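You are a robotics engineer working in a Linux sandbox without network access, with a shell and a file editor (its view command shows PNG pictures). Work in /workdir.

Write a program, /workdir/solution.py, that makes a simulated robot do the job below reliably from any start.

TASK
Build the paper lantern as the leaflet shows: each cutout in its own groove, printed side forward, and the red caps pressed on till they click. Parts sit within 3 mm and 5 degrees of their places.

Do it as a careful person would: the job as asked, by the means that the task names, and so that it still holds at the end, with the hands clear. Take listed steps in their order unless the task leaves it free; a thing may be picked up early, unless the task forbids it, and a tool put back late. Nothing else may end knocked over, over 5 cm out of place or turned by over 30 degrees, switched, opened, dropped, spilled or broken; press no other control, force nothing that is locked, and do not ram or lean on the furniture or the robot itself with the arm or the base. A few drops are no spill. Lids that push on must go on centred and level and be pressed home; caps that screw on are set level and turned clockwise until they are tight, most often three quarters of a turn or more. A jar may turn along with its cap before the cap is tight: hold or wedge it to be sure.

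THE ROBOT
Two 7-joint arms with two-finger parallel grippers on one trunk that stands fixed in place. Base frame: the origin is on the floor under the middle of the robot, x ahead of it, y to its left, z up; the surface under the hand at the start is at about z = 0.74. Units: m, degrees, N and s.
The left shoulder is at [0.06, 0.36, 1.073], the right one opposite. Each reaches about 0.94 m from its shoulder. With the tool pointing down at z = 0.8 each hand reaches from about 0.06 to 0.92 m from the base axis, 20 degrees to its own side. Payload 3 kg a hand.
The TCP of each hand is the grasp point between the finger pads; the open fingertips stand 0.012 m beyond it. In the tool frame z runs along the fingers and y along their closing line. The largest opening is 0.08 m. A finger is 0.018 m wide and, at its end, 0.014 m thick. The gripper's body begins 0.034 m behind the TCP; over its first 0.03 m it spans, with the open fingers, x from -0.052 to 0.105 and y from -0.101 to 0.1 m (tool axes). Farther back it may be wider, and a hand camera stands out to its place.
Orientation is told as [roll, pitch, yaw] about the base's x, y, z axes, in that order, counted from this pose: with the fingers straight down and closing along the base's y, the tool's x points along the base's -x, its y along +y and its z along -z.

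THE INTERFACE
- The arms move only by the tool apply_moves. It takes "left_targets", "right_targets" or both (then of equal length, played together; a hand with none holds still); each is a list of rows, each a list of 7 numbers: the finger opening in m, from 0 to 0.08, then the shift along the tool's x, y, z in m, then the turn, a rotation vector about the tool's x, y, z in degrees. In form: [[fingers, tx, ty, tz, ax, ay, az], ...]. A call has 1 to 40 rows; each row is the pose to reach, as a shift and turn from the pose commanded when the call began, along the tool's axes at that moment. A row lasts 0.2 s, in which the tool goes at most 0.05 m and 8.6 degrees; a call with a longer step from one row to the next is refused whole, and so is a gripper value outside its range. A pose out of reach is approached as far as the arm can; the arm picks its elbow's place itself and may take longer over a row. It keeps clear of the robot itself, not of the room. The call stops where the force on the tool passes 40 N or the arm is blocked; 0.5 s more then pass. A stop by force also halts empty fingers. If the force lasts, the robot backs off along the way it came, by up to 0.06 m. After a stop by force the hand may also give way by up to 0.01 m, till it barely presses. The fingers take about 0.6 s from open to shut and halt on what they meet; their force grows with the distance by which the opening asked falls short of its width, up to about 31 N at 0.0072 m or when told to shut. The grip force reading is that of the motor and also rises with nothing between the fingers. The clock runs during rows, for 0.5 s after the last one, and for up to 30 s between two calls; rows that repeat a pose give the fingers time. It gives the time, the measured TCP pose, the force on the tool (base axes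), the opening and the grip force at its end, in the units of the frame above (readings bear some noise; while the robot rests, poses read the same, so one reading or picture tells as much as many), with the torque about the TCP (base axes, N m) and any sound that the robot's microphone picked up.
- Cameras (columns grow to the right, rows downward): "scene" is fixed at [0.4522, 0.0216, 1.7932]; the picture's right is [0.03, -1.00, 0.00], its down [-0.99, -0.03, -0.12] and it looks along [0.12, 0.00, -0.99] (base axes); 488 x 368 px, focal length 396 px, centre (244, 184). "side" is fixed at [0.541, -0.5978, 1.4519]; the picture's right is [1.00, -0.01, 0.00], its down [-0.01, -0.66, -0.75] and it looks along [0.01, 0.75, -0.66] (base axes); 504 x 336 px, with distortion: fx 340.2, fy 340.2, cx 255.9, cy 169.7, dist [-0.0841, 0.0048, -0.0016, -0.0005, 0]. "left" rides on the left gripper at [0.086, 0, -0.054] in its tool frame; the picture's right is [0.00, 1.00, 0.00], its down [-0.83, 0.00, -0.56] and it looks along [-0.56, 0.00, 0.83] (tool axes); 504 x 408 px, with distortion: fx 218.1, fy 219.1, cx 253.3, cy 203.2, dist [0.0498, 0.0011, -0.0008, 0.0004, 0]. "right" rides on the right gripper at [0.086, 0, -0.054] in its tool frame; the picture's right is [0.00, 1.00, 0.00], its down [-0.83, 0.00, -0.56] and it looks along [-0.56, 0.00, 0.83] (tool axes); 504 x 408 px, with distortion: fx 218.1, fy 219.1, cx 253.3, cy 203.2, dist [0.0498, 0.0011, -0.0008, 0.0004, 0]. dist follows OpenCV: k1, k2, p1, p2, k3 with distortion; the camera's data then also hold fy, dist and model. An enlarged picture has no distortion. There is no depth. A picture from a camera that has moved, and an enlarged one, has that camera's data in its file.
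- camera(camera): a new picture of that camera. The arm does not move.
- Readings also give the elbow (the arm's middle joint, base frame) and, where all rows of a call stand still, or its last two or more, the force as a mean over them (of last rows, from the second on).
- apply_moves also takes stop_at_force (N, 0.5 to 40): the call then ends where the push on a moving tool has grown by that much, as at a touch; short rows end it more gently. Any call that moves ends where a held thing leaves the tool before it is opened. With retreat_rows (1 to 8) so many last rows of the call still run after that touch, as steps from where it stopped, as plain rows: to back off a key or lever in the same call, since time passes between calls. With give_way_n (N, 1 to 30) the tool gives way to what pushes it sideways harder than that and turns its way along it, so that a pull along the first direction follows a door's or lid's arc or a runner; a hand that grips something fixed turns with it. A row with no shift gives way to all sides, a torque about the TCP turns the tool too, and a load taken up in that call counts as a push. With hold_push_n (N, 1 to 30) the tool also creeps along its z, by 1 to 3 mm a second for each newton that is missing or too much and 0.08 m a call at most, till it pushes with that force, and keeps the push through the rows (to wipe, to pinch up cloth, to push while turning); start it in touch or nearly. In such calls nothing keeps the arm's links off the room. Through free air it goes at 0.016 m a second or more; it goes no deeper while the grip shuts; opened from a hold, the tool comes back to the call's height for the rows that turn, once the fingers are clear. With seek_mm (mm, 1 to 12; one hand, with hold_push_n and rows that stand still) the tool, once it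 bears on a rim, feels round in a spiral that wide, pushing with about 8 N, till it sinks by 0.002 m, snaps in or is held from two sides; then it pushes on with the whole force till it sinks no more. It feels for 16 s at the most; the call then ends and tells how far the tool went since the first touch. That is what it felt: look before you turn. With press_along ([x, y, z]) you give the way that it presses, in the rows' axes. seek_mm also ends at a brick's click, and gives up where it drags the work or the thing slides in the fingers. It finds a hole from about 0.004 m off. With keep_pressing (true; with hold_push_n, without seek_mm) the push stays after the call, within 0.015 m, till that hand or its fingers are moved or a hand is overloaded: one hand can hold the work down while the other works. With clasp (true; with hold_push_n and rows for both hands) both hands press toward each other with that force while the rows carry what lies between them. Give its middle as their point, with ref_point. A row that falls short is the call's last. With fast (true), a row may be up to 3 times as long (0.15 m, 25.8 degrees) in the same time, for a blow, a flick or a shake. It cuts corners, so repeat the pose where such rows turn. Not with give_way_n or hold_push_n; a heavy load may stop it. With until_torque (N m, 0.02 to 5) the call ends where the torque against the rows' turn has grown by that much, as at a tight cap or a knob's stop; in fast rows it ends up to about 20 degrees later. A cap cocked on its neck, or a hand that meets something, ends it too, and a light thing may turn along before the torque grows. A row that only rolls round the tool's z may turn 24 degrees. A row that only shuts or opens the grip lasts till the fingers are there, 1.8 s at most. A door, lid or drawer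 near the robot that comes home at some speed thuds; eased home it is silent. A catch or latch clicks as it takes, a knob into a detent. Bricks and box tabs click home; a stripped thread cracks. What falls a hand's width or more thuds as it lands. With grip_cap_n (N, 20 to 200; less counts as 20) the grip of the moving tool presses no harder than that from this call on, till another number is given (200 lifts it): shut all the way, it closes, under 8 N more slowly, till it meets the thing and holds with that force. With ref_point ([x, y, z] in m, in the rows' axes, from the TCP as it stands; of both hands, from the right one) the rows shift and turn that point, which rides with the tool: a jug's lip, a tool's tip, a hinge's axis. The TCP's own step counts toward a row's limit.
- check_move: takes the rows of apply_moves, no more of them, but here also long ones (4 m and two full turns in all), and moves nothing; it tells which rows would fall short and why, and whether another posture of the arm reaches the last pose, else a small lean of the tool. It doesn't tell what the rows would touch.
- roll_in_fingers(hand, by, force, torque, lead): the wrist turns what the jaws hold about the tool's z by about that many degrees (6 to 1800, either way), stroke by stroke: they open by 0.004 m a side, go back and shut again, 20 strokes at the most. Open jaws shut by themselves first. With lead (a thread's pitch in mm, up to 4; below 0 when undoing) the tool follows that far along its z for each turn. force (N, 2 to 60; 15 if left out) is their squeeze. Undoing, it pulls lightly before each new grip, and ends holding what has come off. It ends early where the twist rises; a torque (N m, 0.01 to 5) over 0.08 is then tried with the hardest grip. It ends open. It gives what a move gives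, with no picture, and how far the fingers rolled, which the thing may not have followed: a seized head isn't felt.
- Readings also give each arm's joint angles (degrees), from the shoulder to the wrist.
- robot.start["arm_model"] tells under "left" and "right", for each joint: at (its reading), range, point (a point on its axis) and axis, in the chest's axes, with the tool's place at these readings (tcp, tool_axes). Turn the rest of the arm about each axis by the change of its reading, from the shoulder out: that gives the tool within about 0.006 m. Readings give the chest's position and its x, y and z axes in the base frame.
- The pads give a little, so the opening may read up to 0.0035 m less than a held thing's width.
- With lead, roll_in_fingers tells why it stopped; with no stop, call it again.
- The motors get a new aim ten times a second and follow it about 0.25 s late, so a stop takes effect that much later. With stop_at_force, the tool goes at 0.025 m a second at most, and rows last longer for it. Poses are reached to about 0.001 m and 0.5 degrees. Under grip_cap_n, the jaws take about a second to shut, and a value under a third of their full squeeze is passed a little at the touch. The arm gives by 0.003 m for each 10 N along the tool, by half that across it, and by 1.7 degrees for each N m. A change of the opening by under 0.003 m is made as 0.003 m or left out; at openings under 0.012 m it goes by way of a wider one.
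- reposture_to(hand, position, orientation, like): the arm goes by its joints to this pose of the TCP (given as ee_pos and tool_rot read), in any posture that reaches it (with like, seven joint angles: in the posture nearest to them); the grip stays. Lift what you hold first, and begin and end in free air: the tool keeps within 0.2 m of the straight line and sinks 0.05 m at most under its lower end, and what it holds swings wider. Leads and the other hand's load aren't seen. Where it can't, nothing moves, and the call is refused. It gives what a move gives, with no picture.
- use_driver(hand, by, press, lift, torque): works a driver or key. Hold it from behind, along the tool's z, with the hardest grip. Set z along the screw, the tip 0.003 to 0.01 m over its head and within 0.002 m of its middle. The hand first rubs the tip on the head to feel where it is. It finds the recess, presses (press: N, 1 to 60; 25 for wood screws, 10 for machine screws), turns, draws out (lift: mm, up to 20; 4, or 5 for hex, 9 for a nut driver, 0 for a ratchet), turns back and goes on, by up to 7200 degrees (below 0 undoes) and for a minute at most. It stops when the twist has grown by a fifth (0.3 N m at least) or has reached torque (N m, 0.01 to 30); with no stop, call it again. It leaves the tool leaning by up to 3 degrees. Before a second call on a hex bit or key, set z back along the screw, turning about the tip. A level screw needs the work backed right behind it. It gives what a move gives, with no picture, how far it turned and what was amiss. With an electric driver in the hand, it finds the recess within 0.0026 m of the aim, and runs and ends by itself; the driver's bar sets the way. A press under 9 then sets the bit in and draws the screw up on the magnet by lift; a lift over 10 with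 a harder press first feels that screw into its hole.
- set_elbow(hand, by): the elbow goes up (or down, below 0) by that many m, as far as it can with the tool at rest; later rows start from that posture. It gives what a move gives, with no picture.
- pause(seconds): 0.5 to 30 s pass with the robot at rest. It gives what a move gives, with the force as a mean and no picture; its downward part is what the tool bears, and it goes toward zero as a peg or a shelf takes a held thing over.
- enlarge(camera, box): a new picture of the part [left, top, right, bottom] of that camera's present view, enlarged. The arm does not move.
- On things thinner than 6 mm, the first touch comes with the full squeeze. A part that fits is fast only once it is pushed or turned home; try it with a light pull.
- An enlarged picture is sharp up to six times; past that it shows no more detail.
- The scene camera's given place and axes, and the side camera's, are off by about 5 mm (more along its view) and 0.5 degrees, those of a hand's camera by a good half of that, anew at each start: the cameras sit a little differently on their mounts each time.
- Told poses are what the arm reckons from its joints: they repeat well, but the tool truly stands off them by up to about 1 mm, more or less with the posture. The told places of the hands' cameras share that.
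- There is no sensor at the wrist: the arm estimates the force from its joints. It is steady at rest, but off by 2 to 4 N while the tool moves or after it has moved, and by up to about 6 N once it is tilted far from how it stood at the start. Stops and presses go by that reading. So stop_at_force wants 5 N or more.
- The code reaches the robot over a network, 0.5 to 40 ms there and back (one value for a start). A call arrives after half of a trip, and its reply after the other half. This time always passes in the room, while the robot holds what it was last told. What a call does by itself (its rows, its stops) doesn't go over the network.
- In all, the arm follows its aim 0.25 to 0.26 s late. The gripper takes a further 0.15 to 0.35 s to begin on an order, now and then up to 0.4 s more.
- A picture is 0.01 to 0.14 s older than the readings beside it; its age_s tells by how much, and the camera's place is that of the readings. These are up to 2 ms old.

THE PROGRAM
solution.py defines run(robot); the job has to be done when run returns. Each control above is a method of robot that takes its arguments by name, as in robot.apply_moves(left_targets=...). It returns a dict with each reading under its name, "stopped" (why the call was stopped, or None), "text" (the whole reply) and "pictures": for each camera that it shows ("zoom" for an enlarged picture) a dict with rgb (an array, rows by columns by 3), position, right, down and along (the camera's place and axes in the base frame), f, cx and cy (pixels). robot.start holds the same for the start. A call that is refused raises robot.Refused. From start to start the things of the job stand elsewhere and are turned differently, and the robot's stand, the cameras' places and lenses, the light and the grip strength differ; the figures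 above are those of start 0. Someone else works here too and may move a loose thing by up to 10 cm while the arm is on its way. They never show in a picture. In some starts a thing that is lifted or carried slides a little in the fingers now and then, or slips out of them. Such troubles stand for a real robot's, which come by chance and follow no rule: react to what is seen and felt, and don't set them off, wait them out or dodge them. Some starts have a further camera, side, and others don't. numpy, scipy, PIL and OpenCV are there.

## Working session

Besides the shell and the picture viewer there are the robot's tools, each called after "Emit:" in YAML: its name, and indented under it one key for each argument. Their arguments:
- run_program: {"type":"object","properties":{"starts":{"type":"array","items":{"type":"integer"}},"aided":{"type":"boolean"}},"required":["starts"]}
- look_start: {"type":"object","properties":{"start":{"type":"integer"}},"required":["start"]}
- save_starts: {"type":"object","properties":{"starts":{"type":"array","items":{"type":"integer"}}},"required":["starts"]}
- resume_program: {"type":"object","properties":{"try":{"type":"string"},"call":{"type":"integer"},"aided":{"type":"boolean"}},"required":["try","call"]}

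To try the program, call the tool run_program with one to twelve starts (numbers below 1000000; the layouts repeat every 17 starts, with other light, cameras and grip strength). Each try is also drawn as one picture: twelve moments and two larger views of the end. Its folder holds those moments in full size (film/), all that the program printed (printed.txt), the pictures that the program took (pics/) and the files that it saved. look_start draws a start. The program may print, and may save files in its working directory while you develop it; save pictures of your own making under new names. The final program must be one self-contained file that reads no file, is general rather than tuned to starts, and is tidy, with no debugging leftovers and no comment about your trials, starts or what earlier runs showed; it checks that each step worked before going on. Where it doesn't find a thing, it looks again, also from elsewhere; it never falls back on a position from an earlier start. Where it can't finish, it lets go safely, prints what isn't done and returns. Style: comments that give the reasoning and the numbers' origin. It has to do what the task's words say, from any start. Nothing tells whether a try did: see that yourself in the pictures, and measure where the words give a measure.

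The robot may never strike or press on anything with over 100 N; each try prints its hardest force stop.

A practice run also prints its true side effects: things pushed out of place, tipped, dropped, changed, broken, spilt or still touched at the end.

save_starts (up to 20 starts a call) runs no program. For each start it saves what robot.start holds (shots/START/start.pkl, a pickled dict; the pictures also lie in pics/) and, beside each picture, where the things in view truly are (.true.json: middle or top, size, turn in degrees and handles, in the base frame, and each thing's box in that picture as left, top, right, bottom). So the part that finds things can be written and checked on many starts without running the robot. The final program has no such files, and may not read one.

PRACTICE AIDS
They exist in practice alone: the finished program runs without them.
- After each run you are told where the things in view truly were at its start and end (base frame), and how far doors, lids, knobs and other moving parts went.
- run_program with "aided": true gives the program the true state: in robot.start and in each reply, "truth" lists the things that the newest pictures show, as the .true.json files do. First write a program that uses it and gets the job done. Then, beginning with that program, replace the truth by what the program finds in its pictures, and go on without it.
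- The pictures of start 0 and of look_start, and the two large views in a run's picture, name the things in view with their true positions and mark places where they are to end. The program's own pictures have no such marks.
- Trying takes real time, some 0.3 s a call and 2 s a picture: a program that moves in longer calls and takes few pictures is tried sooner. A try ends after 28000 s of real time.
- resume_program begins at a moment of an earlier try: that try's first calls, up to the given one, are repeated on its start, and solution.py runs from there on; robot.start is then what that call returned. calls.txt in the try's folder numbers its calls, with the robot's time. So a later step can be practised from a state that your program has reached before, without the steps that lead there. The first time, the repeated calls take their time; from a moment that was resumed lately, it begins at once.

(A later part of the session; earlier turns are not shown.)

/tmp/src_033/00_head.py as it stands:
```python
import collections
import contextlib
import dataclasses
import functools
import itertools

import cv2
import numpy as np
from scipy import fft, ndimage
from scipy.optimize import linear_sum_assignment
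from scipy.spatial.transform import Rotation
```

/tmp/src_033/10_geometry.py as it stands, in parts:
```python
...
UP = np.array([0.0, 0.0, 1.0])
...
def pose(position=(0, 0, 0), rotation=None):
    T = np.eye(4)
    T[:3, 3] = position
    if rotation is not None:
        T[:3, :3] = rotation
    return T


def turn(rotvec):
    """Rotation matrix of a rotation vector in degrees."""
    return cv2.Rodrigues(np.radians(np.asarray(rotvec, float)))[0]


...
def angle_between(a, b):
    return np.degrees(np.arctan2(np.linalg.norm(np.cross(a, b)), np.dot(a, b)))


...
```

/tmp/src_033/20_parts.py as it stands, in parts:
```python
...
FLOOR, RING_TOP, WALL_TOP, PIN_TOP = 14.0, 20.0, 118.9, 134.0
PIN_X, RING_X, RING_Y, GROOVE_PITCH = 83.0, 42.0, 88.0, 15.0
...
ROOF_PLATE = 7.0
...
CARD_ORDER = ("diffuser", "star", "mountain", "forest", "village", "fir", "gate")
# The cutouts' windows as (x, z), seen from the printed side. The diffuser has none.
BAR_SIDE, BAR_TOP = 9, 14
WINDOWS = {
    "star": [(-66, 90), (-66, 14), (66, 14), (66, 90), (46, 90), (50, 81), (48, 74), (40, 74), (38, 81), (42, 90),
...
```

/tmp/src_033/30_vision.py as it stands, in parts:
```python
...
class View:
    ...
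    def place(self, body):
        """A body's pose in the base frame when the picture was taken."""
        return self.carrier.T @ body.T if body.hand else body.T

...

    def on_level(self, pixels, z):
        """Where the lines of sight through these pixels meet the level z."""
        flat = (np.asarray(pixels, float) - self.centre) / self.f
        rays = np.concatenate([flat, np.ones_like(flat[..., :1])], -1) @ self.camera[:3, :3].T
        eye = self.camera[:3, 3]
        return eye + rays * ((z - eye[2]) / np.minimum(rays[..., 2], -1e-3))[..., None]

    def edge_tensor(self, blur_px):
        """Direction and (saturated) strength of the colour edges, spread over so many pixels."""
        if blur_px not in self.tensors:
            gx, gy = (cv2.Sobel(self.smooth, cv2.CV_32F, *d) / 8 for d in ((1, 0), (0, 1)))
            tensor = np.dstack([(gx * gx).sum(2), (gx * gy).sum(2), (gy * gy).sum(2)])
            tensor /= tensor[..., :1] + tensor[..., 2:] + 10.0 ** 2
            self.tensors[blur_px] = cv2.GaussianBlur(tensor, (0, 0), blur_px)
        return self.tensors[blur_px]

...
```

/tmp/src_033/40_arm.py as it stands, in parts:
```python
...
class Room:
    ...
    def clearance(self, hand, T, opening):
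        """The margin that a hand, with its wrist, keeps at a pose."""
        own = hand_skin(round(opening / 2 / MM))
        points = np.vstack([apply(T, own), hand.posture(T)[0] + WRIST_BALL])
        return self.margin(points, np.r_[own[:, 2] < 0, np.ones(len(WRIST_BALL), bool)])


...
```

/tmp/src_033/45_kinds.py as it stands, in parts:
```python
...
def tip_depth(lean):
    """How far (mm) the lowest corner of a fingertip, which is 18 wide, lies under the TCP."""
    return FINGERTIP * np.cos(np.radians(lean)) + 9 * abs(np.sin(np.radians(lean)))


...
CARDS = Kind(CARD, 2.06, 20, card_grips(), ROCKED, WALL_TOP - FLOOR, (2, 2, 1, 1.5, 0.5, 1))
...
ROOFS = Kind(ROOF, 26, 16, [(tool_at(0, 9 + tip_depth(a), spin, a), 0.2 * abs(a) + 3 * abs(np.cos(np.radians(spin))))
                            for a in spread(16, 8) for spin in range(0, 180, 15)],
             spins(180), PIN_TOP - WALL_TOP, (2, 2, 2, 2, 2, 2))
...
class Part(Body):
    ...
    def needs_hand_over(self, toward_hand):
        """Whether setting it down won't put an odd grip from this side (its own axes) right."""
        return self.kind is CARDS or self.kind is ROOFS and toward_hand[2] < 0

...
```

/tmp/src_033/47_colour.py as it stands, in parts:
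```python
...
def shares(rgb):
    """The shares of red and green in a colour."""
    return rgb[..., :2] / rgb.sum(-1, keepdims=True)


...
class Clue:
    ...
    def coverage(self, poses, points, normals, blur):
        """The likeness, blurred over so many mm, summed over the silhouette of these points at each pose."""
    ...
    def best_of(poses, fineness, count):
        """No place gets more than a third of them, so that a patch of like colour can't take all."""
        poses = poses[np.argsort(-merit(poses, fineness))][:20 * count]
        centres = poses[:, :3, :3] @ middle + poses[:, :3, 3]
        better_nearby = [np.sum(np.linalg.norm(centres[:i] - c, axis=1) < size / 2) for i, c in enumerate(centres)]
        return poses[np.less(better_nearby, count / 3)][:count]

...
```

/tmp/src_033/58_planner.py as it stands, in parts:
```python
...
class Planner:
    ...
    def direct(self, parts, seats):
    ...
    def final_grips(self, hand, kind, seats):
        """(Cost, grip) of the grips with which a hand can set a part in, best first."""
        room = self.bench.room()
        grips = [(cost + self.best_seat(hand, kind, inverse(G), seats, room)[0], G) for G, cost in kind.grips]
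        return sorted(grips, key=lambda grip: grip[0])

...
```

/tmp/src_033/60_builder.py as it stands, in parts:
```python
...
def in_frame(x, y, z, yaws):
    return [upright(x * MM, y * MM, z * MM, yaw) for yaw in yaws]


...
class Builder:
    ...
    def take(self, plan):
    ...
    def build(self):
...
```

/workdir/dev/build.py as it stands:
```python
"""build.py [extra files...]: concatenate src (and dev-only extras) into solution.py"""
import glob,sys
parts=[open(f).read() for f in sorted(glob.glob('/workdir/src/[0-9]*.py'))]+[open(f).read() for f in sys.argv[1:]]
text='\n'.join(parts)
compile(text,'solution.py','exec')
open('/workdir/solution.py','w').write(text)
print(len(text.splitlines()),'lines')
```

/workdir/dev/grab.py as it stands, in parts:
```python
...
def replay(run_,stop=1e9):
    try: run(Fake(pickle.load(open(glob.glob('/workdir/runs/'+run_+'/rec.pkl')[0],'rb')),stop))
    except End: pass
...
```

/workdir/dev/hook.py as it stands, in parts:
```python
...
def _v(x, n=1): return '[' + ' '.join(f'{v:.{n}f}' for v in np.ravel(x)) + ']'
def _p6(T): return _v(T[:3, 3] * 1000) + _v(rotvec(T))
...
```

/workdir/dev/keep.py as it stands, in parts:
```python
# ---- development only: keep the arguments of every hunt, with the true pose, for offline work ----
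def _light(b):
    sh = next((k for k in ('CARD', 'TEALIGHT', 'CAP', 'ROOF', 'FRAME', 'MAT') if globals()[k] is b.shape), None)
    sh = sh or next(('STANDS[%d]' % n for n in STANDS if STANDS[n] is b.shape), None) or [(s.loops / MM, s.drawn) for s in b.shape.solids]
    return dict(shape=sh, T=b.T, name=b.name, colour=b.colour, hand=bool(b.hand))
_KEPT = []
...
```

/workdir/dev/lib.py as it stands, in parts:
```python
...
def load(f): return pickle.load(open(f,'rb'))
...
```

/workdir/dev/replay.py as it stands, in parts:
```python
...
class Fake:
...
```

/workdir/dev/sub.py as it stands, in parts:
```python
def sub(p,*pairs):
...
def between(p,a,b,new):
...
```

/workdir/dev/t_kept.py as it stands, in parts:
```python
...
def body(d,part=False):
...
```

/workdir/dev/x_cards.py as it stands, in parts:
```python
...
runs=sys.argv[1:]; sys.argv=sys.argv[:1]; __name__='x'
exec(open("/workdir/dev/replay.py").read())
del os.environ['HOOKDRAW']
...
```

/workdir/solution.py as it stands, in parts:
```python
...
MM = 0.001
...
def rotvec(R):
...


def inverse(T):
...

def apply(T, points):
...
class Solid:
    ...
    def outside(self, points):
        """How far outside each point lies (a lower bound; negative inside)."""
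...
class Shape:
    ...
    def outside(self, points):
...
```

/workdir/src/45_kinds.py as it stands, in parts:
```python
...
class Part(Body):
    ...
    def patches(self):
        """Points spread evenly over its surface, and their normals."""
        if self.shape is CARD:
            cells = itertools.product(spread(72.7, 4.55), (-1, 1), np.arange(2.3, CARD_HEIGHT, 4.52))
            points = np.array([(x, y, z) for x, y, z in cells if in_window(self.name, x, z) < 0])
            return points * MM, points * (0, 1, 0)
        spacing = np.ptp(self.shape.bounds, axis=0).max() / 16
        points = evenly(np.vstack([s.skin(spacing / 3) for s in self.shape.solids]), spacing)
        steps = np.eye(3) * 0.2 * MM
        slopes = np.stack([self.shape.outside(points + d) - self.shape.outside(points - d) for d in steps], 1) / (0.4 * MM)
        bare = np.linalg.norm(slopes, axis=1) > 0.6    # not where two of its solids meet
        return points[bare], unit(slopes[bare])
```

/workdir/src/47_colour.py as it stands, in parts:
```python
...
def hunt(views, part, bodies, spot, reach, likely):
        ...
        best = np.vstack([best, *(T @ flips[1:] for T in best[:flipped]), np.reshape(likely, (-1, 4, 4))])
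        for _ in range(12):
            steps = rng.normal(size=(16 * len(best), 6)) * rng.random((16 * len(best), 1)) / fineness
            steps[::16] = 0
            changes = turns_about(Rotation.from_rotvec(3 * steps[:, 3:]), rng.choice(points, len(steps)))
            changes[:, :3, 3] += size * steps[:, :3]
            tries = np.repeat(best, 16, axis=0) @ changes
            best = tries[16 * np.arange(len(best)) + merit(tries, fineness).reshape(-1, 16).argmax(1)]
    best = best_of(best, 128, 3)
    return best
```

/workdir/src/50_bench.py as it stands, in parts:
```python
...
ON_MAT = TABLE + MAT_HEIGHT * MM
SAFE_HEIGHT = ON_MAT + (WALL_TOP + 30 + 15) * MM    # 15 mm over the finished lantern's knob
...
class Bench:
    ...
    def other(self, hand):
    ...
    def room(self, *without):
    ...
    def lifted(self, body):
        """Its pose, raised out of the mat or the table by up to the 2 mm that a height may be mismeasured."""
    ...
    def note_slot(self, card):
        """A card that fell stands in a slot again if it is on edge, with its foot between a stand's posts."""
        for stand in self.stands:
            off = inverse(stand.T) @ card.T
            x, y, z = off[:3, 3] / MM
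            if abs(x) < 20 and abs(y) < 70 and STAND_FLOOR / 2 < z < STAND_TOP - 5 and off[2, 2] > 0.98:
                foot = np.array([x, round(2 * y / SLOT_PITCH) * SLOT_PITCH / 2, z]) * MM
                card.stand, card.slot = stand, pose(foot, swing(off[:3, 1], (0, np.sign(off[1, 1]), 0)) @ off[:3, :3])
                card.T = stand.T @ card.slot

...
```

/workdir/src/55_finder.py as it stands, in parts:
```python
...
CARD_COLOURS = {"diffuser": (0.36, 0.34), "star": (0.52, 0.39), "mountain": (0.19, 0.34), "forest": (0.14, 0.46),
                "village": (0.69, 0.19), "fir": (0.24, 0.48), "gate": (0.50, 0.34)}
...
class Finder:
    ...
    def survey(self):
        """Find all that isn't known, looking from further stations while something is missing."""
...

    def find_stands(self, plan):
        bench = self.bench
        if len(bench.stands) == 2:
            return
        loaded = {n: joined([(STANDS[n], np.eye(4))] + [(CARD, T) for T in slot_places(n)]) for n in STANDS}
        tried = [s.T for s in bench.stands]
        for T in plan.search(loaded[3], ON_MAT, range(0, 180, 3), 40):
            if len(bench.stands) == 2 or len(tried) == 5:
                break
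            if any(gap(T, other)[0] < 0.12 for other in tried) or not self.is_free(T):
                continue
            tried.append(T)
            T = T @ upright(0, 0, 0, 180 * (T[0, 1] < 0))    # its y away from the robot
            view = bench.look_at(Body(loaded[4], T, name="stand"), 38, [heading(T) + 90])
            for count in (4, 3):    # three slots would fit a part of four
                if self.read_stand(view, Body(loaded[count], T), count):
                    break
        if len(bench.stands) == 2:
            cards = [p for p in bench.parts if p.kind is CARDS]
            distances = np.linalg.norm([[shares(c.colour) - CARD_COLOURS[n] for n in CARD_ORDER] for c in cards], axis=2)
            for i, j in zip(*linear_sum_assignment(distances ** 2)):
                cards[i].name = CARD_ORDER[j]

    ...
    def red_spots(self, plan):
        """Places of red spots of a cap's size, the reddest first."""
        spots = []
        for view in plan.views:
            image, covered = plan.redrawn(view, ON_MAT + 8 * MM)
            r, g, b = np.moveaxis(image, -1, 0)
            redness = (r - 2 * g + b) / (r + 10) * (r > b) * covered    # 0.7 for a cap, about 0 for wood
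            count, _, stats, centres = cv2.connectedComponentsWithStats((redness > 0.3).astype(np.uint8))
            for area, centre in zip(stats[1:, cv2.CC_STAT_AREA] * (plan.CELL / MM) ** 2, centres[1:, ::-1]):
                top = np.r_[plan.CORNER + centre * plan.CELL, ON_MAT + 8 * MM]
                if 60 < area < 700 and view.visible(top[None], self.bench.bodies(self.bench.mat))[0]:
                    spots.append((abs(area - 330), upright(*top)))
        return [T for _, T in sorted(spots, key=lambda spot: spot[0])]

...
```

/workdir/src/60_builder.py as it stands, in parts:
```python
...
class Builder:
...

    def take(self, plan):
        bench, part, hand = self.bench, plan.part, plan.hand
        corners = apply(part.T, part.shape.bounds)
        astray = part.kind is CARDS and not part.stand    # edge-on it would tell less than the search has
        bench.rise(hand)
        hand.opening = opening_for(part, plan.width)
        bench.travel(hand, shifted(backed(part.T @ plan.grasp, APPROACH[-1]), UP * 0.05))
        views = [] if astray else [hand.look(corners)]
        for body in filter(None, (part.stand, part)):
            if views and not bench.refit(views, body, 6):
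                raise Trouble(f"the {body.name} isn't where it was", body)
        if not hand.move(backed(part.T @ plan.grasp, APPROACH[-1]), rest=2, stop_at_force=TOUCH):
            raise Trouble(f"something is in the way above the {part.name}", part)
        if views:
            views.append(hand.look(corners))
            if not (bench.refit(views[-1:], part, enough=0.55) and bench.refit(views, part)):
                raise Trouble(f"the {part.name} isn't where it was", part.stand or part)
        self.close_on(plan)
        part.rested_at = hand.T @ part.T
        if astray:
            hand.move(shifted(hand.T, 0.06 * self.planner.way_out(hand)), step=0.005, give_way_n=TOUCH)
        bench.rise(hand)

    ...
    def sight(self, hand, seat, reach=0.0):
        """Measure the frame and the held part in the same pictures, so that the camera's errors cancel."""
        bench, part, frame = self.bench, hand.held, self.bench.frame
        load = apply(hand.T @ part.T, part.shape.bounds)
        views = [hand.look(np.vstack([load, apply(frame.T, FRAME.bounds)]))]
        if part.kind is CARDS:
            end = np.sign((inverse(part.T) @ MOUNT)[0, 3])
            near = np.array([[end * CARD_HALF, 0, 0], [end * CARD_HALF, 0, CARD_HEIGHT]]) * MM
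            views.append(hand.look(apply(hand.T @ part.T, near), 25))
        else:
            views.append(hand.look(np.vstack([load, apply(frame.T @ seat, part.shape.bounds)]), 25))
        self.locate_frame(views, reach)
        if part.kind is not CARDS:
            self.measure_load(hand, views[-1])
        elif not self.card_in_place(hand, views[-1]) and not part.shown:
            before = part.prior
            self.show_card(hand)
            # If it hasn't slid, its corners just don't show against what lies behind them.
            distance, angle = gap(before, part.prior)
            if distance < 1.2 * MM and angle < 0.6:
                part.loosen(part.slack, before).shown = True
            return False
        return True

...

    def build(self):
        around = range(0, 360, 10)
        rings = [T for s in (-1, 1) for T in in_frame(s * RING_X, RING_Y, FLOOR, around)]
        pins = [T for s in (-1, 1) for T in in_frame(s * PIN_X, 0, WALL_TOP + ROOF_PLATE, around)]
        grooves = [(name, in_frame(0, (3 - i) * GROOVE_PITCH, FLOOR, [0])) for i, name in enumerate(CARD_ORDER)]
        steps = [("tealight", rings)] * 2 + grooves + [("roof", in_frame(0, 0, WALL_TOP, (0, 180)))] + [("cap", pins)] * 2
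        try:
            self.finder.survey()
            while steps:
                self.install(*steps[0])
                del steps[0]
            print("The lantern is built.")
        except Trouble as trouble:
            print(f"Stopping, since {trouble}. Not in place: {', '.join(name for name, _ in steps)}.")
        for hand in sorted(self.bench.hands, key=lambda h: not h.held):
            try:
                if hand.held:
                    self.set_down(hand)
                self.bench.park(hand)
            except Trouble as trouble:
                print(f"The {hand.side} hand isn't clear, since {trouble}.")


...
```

```bash
cd /workdir; cat dev/replay.py; grep -n "^ *[0-9]* *[0-9.]* plan" runs/033_start108/log.txt | tail -4; grep -n "examine\|fit .* cap" runs/033_start108/log.txt | head -20
```

```text
"""replay.py RUN: run the present source on a recorded try; log in v/log.txt, overlays in v/o/"""
import sys,os,glob,pickle,shutil,cv2
shutil.rmtree('/workdir/v/o',ignore_errors=True); os.makedirs('/workdir/v/o')
os.environ['HOOKLOG']='/workdir/v/log.txt'; os.environ['HOOKDRAW']='/workdir/v/o'
for f in sorted(glob.glob('/workdir/src/[0-9]*.py'))+['/workdir/dev/hook.py']: exec(compile(open(f).read(),f,'exec'))
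def unpack(o):
    if 'pictures' in o: o=dict(o,pictures={k:{**p,'rgb':cv2.imdecode(p['rgb'],1)} for k,p in o['pictures'].items()})
    return o
class End(BaseException): pass
class Fake:
    class Refused(Exception): pass
    def __init__(s,rec,stop): s.rec=rec; s.i=0; s.start=unpack(rec[0][2]); s.stop=stop
    def __getattr__(s,name):
        def call(**kw):
            s.i+=1
            if s.i>=len(s.rec) or s.i>s.stop or s.rec[s.i][0]!=name: print('replay ends at',s.i,name); raise End
            return unpack(s.rec[s.i][2])
        return call
if __name__=='__main__':
    try: run(Fake(pickle.load(open(glob.glob('/workdir/runs/'+sys.argv[1]+'/rec.pkl')[0],'rb')),int(sys.argv[2]) if sys.argv[2:] else 1e9))
    except End: pass
419:255 437.6 plan gate right grasp [15.0 -0.0 101.0] lean 0 width 2.06 odd False tool tilt 0 cpu 0.1
451:276 468.2 plan roof left grasp [0.0 0.0 22.1] lean 8 width 26 odd False tool tilt 8 cpu 0.1
483:298 499.8 plan cap right grasp [0.0 0.0 14.5] lean 0 width 18 odd False tool tilt 0 cpu 5.0
579:333 586.7 plan cap right grasp [0.0 0.0 23.1] lean 12 width 18 odd False tool tilt 13 cpu 3.2
47: 32  60.7 examine roof
55: 38  71.7 examine tealight
63: 44  81.6 examine tealight
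69: 48  87.7 examine cap
71: 50  90.8   fit [50] cap 1.00/56 moved [-0.0 0.5 -1.6][0.6 0.4 -0.0] at [569.6 -66.6 738.4] 0.0 tilt 0.7
73: 52  93.6   fit [50, 52] cap 0.89/114 moved [0.1 -0.6 1.8][0.2 0.9 0.0] at [569.7 -67.2 740.3] 0.0 tilt 1.5
74: 52  93.6   fit [50, 52] cap 1.00/114 moved [0.6 0.2 -1.1][-0.1 -1.0 0.0] at [570.3 -67.0 739.2] -0.0 tilt 0.8
75: 52  93.6 examine cap
77: 54  96.5   fit [54] cap 1.00/56 moved [-0.0 0.2 0.3][0.4 -0.2 -0.0] at [764.9 -272.1 748.3] -0.0 tilt 0.4
79: 56  99.3   fit [54, 56] cap 1.00/114 moved [0.1 -0.0 0.1][-0.1 -0.2 0.0] at [764.9 -272.1 748.4] -0.0 tilt 0.5
80: 56  99.3   fit [54, 56] cap 1.00/114 moved [0.1 0.0 -0.1][-0.0 0.1 0.0] at [765.1 -272.0 748.3] -0.0 tilt 0.4
487:301 511.1   fit [301] cap 1.00/56 moved [-0.2 -0.3 0.3][0.1 0.1 0.0] at [764.8 -272.3 748.5] -0.0 tilt 0.4
489:303 517.0   fit [303] cap 1.00/83 moved [0.3 0.5 -0.9][0.3 -0.1 0.0] at [765.2 -272.3 747.7] -0.0 tilt 0.7
490:303 517.0   fit [301, 303] cap 1.00/139 moved [0.0 0.0 -0.1][-0.5 0.3 0.0] at [765.2 -272.2 747.5] 0.0 tilt 0.2
500:310 526.1   fit [310] cap 0.97/29 moved [-0.3 0.1 -0.1][0.1 0.1 -0.0] at [-0.3 0.1 -0.1] -0.0 tilt 179.9
504:313 528.4   fit [313] cap 1.00/34 moved [-0.3 0.1 -0.1][0.0 0.2 0.0] at [-0.3 0.1 -0.1] 0.0 tilt 179.8
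515:321 538.2   fit [320] cap 1.00/36 moved [0.0 0.3 -0.5][0.2 0.2 -0.0] at [687.7 92.8 871.8] 31.8 tilt 0.6
527:333 586.7   fit [329, 331, 333] cap 0.82/104 moved [-0.7 0.0 -0.3][0.1 1.2 1.0] at [569.5 -67.2 740.2] 1.0 tilt 1.2
528:333 586.7   fit [329, 331, 333] cap 0.82/104 moved [-0.6 0.1 -0.3][0.2 0.9 -11.0] at [569.5 -67.2 740.2] -11.0 tilt 0.9
529:333 586.7   fit [329, 331, 333] cap 0.72/136 moved [-0.3 -0.1 3.9][-0.7 -1.6 -3.3] at [569.9 -67.1 754.4] 3.3 tilt 178.2
```

```bash
cd /workdir; cat > dev/t_108.py <<'EOF'
import sys
sys.argv=[sys.argv[0]]
__name__='x'
exec(open('/workdir/dev/replay.py').read())
del os.environ['HOOKDRAW']
f=Fake(pickle.load(open('/workdir/runs/033_start108/rec.pkl','rb')),1e9)
B=Builder(f); B.finder.survey(); b=B.bench
for p in b.parts: print(p.name,_v(p.T[:3,3]*1000))
print('mat',_p6(b.mat.T))
cap=[p for p in b.parts if p.name=='cap' and p.T[2,3]<0.745][0]
around=range(0,360,10)
pins=[T for s in (-1,1) for T in in_frame(s*PIN_X,0,WALL_TOP+ROOF_PLATE,around)]
T0=cap.T; rng=np.random.default_rng(0)
for p in b.parts:
    if p.kind is CARDS: p.T=b.frame.T@in_frame(0,(3-CARD_ORDER.index(p.name))*GROOVE_PITCH,FLOOR,[0])[0]
    if p.kind is ROOFS: p.T=b.frame.T@in_frame(0,0,WALL_TOP,[0])[0]
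for i in range(8):
    cap.T=pose(T0[:3,3]+rng.normal(size=3)*(0.001,0.001,0.0007),turn(rng.normal(size=3)*(1,1,0))); cap.T=b.lifted(cap)
    t=_tm.time(); p=B.planner.direct([cap],pins)
    print(_v(cap.T[:3,3]*1000), p and (p.hand.side,_v(p.grasp[:3,3]*1000),round(angle_between(p.grasp[:3,2],-UP)),b.room(cap).clearance(p.hand,cap.T@p.grasp,0.03)),round(_tm.time()-t,1))
EOF
python dev/t_108.py
```

```text
fir [745.5 291.1 754.3]
star [785.5 291.0 754.3]
forest [825.5 290.9 754.2]
diffuser [865.5 290.9 754.2]
mountain [746.6 -149.0 754.5]
gate [786.6 -149.0 754.6]
village [826.6 -148.9 754.7]
roof [558.0 315.6 746.5]
tealight [471.2 -145.8 740.1]
tealight [494.0 -73.5 740.1]
cap [570.3 -67.0 740.1]
cap [765.1 -272.0 748.2]
mat [740.3 70.7 740.0][-0.0 -0.0 -90.0]
[570.4 -67.1 740.6] ('right', '[0.0 0.0 23.1]', 12, 8) 3.6
[571.6 -66.0 740.2] ('right', '[0.0 0.0 23.1]', 12, 8) 3.5
[568.0 -67.2 740.1] ('right', '[0.0 0.0 23.1]', 12, 8) 3.3
[570.7 -65.9 740.2] ('right', '[0.0 0.0 23.1]', 12, 14) 3.5
[571.2 -66.9 740.2] ('right', '[0.0 0.0 23.1]', 12, 8) 3.5
[569.3 -67.2 740.1] ('right', '[0.0 0.0 23.1]', 12, 8) 3.6
[569.6 -67.1 740.7] ('right', '[0.0 0.0 23.1]', 12, 14) 3.5
[571.6 -66.2 740.3] ('right', '[0.0 0.0 23.1]', 12, 8) 3.3
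```

```bash
cd /workdir; awk 'length>120 {print FILENAME":"FNR": "length": "$0}' src/*.py
```

```text
src/40_arm.py:174: 125:         # 20 rows turn by 160 degrees at most. Turning a tilted tool swings the elbow out fast, so that goes in short pieces.
src/45_kinds.py:68: 122:             grips.append((toward @ pose((0, 0, (15 - tip_depth(lean)) * MM), turn((0, lean, 0))), 0.03 * abs(lean), 2.06))
src/45_kinds.py:73: 122:                 onto = pose((edge + bar / 2 * inward) * MM, np.column_stack([np.cross(closing, normal), closing, normal]))
src/45_kinds.py:81: 122:     """By the knob, or else from beneath across the middle bar, so far from the knob that the other hand can take that."""
src/45_kinds.py:128: 123:         """The diffuser is the same however it is flipped, the roof when turned round: the way nearest to its last pose."""
src/45_kinds.py:142: 123:         slopes = np.stack([self.shape.outside(points + d) - self.shape.outside(points - d) for d in steps], 1) / (0.4 * MM)
src/47_colour.py:107: 128:         return sum(clue.coverage(poses, points[some], normals[some], size / MM / fineness / 2) for clue in clues) - 1e3 * beyond
src/50_bench.py:49: 122:         height = max([SAFE_HEIGHT] + [apply(p.T, p.shape.bounds)[:, 2].max() + 15 * MM for p in self.parts if not p.hand])
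src/55_finder.py:129: 121:             distances = np.linalg.norm([[shares(c.colour) - CARD_COLOURS[n] for n in CARD_ORDER] for c in cards], axis=2)
src/58_planner.py:57: 122:         """The easiest way to take one of these parts: such that it can go straight to one of these seats, else at all."""
src/58_planner.py:83: 124:             final = part.needs_hand_over(UP @ part.T[:3, :3]) and self.final_grips(self.bench.other(hand), part.kind, seats)
src/58_planner.py:122: 127:         """The tool's pose that sets its part down on a free spot, as nearly upright as the hand can. None if there is none."""
src/58_planner.py:131: 126:         spots = sorted((p for p in spots if p[2] < ON_MAT + MM), key=lambda p: np.linalg.norm(p - (0.52, 0.2 * hand.sign, 0)))
src/58_planner.py:134: 123:             R = turn((0, 0, yaw)) @ turn(tilt * part.T[1, :3]) @ inverse(part.T)[:3, :3]    # tilted about the closing line
src/60_builder.py:327: 123:             if np.hypot(*off[:2, 3]) < 3 * MM and off[2, 3] < body.kind.entry / 2 * MM and np.linalg.norm(rotvec(off)) < 7:
src/60_builder.py:372: 122:         steps = [("tealight", rings)] * 2 + grooves + [("roof", in_frame(0, 0, WALL_TOP, (0, 180)))] + [("cap", pins)] * 2
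```

```bash
cd /workdir; cat > /tmp/unused.py <<'EOF'
import ast,re,glob,collections
text='\n'.join(open(f).read() for f in sorted(glob.glob('/workdir/src/[0-9]*.py')))
tree=ast.parse(text)
names=collections.Counter(re.findall(r'[A-Za-z_]\w*',re.sub(r'#.*','',text)))
for n in ast.walk(tree):
    if isinstance(n,(ast.FunctionDef,ast.ClassDef)) and names[n.name]<2: print('def',n.name)
    if isinstance(n,ast.Name) and isinstance(n.ctx,ast.Store) and names[n.id]<2: print('var',n.id)
    if isinstance(n,ast.Attribute) and isinstance(n.ctx,ast.Store) and names[n.attr]<2: print('attr',n.attr)
    if isinstance(n,ast.alias) and names[(n.asname or n.name)]<2: print('import',n.name)
    if isinstance(n,ast.FunctionDef):
        used={m.id for m in ast.walk(n) if isinstance(m,ast.Name) and isinstance(m.ctx,ast.Load)}
        for a in n.args.args:
            if a.arg not in used and a.arg!='self': print('arg',n.name,a.arg)
        for m in ast.walk(n):
            if isinstance(m,ast.Name) and isinstance(m.ctx,ast.Store) and m.id not in used and m.id!='_': print('local',n.name,m.id)
        if not ast.get_docstring(n) and n.end_lineno-n.lineno>12: print('nodoc',n.name,n.end_lineno-n.lineno)
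EOF
python /tmp/unused.py
```

```text
def run
nodoc __init__ 22
def on_level
nodoc __init__ 13
nodoc __init__ 31
nodoc find_stands 21
local red_spots count
nodoc take 21
local sight bench
nodoc build 20
var BAR_SIDE
var BAR_TOP
```

```bash
cd /workdir; grep -ln "on_level\|BAR_SIDE\|BAR_TOP" dev/*.py; cat > /tmp/e2.py <<'EOF'
exec(open('dev/sub.py').read())
s=open('src/00_head.py').read()
open('src/00_head.py','w').write('''"""Build the paper lantern in the leaflet's order: two tealights into their rings, seven cutouts into their
grooves from the back to the front, the roof onto its pins, and two red caps pressed on till they click.

The hands' cameras do all the seeing. Every thing has a model made of convex solids, whose edges are fitted
to the pictures; a part that was dropped or moved is first found again by its colour. The grooves leave
about half a millimetre of play, less than the cameras' error, so the cameras are calibrated on the frame,
and a held part is measured in the same pictures as the place where it goes.

Each part is looked at before it is taken, in the fingers, and in its place. A step that fails raises
Trouble, and Builder.install goes on from what is then seen and felt.
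"""

'''+s)
between('30_vision.py','    def on_level(','    def edge_tensor(','')
sub('20_parts.py','BAR_SIDE, BAR_TOP = 9, 14\n','')
sub('40_arm.py',
"        # 20 rows turn by 160 degrees at most. Turning a tilted tool swings the elbow out fast, so that goes in short pieces.\n",
"        # 20 rows turn by 160 degrees at most. A tilted tool swings the elbow out fast, so it turns in short pieces.\n")
sub('45_kinds.py',
"""            grips.append((toward @ pose((0, 0, (15 - tip_depth(lean)) * MM), turn((0, lean, 0))), 0.03 * abs(lean), 2.06))
""",
"""            G = toward @ pose((0, 0, (15 - tip_depth(lean)) * MM), turn((0, lean, 0)))
            grips.append((G, 0.03 * abs(lean), CARDS.width))
""",
"""                onto = pose((edge + bar / 2 * inward) * MM, np.column_stack([np.cross(closing, normal), closing, normal]))
                grips.append((onto @ pose((0, 0, -tip_depth(lean) * MM), turn((0, lean, 0))), 2 + 0.2 * abs(lean), bar))
""",
"""                axes = np.column_stack([np.cross(closing, normal), closing, normal])
                G = pose((edge + bar / 2 * inward - tip_depth(lean) * normal) * MM, axes @ turn((0, lean, 0)))
                grips.append((G, 2 + 0.2 * abs(lean), bar))
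""",
'''"""By the knob, or else from beneath across the middle bar, so far from the knob that the other hand can take that."""''',
'''"""By the knob, or else from beneath across the middle bar, leaving the knob free for the other hand."""''',
'''"""The diffuser is the same however it is flipped, the roof when turned round: the way nearest to its last pose."""''',
'''"""The diffuser is the same however it is flipped, the roof when turned round: the way nearest its last."""''',
"""        steps = np.eye(3) * 0.2 * MM
        slopes = np.stack([self.shape.outside(points + d) - self.shape.outside(points - d) for d in steps], 1) / (0.4 * MM)
""",
"""        outside, step = self.shape.outside, 0.2 * MM
        slopes = np.stack([outside(points + d) - outside(points - d) for d in step * np.eye(3)], 1) / (2 * step)
""")
sub('47_colour.py',
"""        return sum(clue.coverage(poses, points[some], normals[some], size / MM / fineness / 2) for clue in clues) - 1e3 * beyond
""",
"""        blur = size / MM / fineness / 2
        return sum(clue.coverage(poses, points[some], normals[some], blur) for clue in clues) - 1e3 * beyond
""",
"""    best = best_of(best, 128, 3)
    return best
""","""    return best_of(best, 128, 3)

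""")
sub('50_bench.py',
"""        height = max([SAFE_HEIGHT] + [apply(p.T, p.shape.bounds)[:, 2].max() + 15 * MM for p in self.parts if not p.hand])
""",
"""        tops = [apply(p.T, p.shape.bounds)[:, 2].max() for p in self.parts if not p.hand]
        height = max([SAFE_HEIGHT] + [top + 15 * MM for top in tops])
""")
sub('55_finder.py',
"""            distances = np.linalg.norm([[shares(c.colour) - CARD_COLOURS[n] for n in CARD_ORDER] for c in cards], axis=2)
            for i, j in zip(*linear_sum_assignment(distances ** 2)):
""",
"""            unlike = np.array([[shares(c.colour) - CARD_COLOURS[n] for n in CARD_ORDER] for c in cards])
            for i, j in zip(*linear_sum_assignment(np.sum(unlike ** 2, 2))):
""",
"""    def find_stands(self, plan):
        bench = self.bench
""",
'''    def find_stands(self, plan):
        """The two stands. Once all seven cards are seen, each gets the name that its colour suits best."""
        bench = self.bench
''',
"count, _, stats, centres = cv2.connectedComponentsWithStats((redness > 0.3).astype(np.uint8))",
"stats, centres = cv2.connectedComponentsWithStats((redness > 0.3).astype(np.uint8))[2:]")
sub('58_planner.py',
'''"""The easiest way to take one of these parts: such that it can go straight to one of these seats, else at all."""''',
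'''"""The easiest way to take one of these parts: so that it can go straight to a seat, else at all."""''',
"""            final = part.needs_hand_over(UP @ part.T[:3, :3]) and self.final_grips(self.bench.other(hand), part.kind, seats)
""",
"""            taker = self.bench.other(hand)
            final = part.needs_hand_over(UP @ part.T[:3, :3]) and self.final_grips(taker, part.kind, seats)
""",
'''"""The tool's pose that sets its part down on a free spot, as nearly upright as the hand can. None if there is none."""''',
'''"""The tool's pose that sets its part down on a free spot, as nearly upright as it can; or None."""''',
"""        spots = sorted((p for p in spots if p[2] < ON_MAT + MM), key=lambda p: np.linalg.norm(p - (0.52, 0.2 * hand.sign, 0)))
""",
"""        handy = (0.52, 0.2 * hand.sign, 0)
        spots = sorted((p for p in spots if p[2] < ON_MAT + MM), key=lambda p: np.linalg.norm(p - handy))
""",
"""            R = turn((0, 0, yaw)) @ turn(tilt * part.T[1, :3]) @ inverse(part.T)[:3, :3]    # tilted about the closing line
""",
"""            R = turn((0, 0, yaw)) @ turn(tilt * part.T[1, :3]) @ part.T[:3, :3].T    # tilted about the closing line
""")
sub('60_builder.py',
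"""            if np.hypot(*off[:2, 3]) < 3 * MM and off[2, 3] < body.kind.entry / 2 * MM and np.linalg.norm(rotvec(off)) < 7:
""",
"""            x, y, z = off[:3, 3] / MM
            if np.hypot(x, y) < 3 and z < body.kind.entry / 2 and np.linalg.norm(rotvec(off)) < 7:
""",
"""        steps = [("tealight", rings)] * 2 + grooves + [("roof", in_frame(0, 0, WALL_TOP, (0, 180)))] + [("cap", pins)] * 2
""",
"""        walls = in_frame(0, 0, WALL_TOP, (0, 180))
        steps = [("tealight", rings)] * 2 + grooves + [("roof", walls)] + [("cap", pins)] * 2
""",
"""    def build(self):
""",
'''    def build(self):
        """All the steps in the leaflet's order. However that ends, the hands then let go and get clear."""
''',
"""    def take(self, plan):
""",
'''    def take(self, plan):
        """Look at the part from above and again from just over it, since it may have been moved; then lift it."""
''',
"bench, part, frame = self.bench, hand.held, self.bench.frame\n        load","part, frame = hand.held, self.bench.frame\n        load")
EOF
python /tmp/e2.py; awk 'length>120 {print FILENAME":"FNR": "length": "$0}' src/*.py; python dev/build.py; python /tmp/unused.py; grep -n -B3 -A3 "^# -----" solution.py | grep -c . ; python - <<'EOF'
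import re
t=open('/workdir/solution.py').read()
# blank lines before top-level defs
L=t.split('\n')
for i,l in enumerate(L):
    if re.match(r'(def |class |@|# ------)',l) and i>2 and not L[i-1].startswith(('@','#')) and not (L[i-1]=='' and L[i-2]=='' and L[i-3]!=''): print(i+1,l[:60])
EOF
```

```text
2206 lines
def run
nodoc __init__ 22
nodoc __init__ 13
nodoc __init__ 31
109
27 # ----------------------------------------------------------
119 class Solid:
252 # ----------------------------------------------------------
668 # ----------------------------------------------------------
935 def tool_at(x, z, spin, lean):
1079 # ----------------------------------------------------------
1210 # ----------------------------------------------------------
1657 # ----------------------------------------------------------
```

```bash
cd /workdir; python - <<'EOF'
import glob
for f in sorted(glob.glob('src/[0-9]*.py')):
    s=open(f).read().strip('\n')+'\n'; open(f,'w').write(s)
s=open('dev/build.py').read().replace("text='\\n'.join(parts)","text='\\n\\n'.join(parts)")
open('dev/build.py','w').write(s)
EOF
python dev/build.py; sed -n 1,34p solution.py; python dev/build.py dev/hook.py dev/keep.py; cp -r src /tmp/src_034
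```

```text
2200 lines
"""Build the paper lantern in the leaflet's order: two tealights into their rings, seven cutouts into their
grooves from the back to the front, the roof onto its pins, and two red caps pressed on till they click.

The hands' cameras do all the seeing. Every thing has a model made of convex solids, whose edges are fitted
to the pictures; a part that was dropped or moved is first found again by its colour. The grooves leave
about half a millimetre of play, less than the cameras' error, so the cameras are calibrated on the frame,
and a held part is measured in the same pictures as the place where it goes.

Each part is looked at before it is taken, in the fingers, and in its place. A step that fails raises
Trouble, and Builder.install goes on from what is then seen and felt.
"""

import collections
import contextlib
import dataclasses
import functools
import itertools

import cv2
import numpy as np
from scipy import fft, ndimage
from scipy.optimize import linear_sum_assignment
from scipy.spatial.transform import Rotation


# ----------------------------------------------------------------------------------------------
# Poses: 4 x 4 matrices, metres and degrees
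# ----------------------------------------------------------------------------------------------

MM = 0.001
UP = np.array([0.0, 0.0, 1.0])
FINGERS_DOWN = np.diag([-1.0, 1.0, -1.0])    # the tool's axes at roll = pitch = yaw = 0


2309 lines
```

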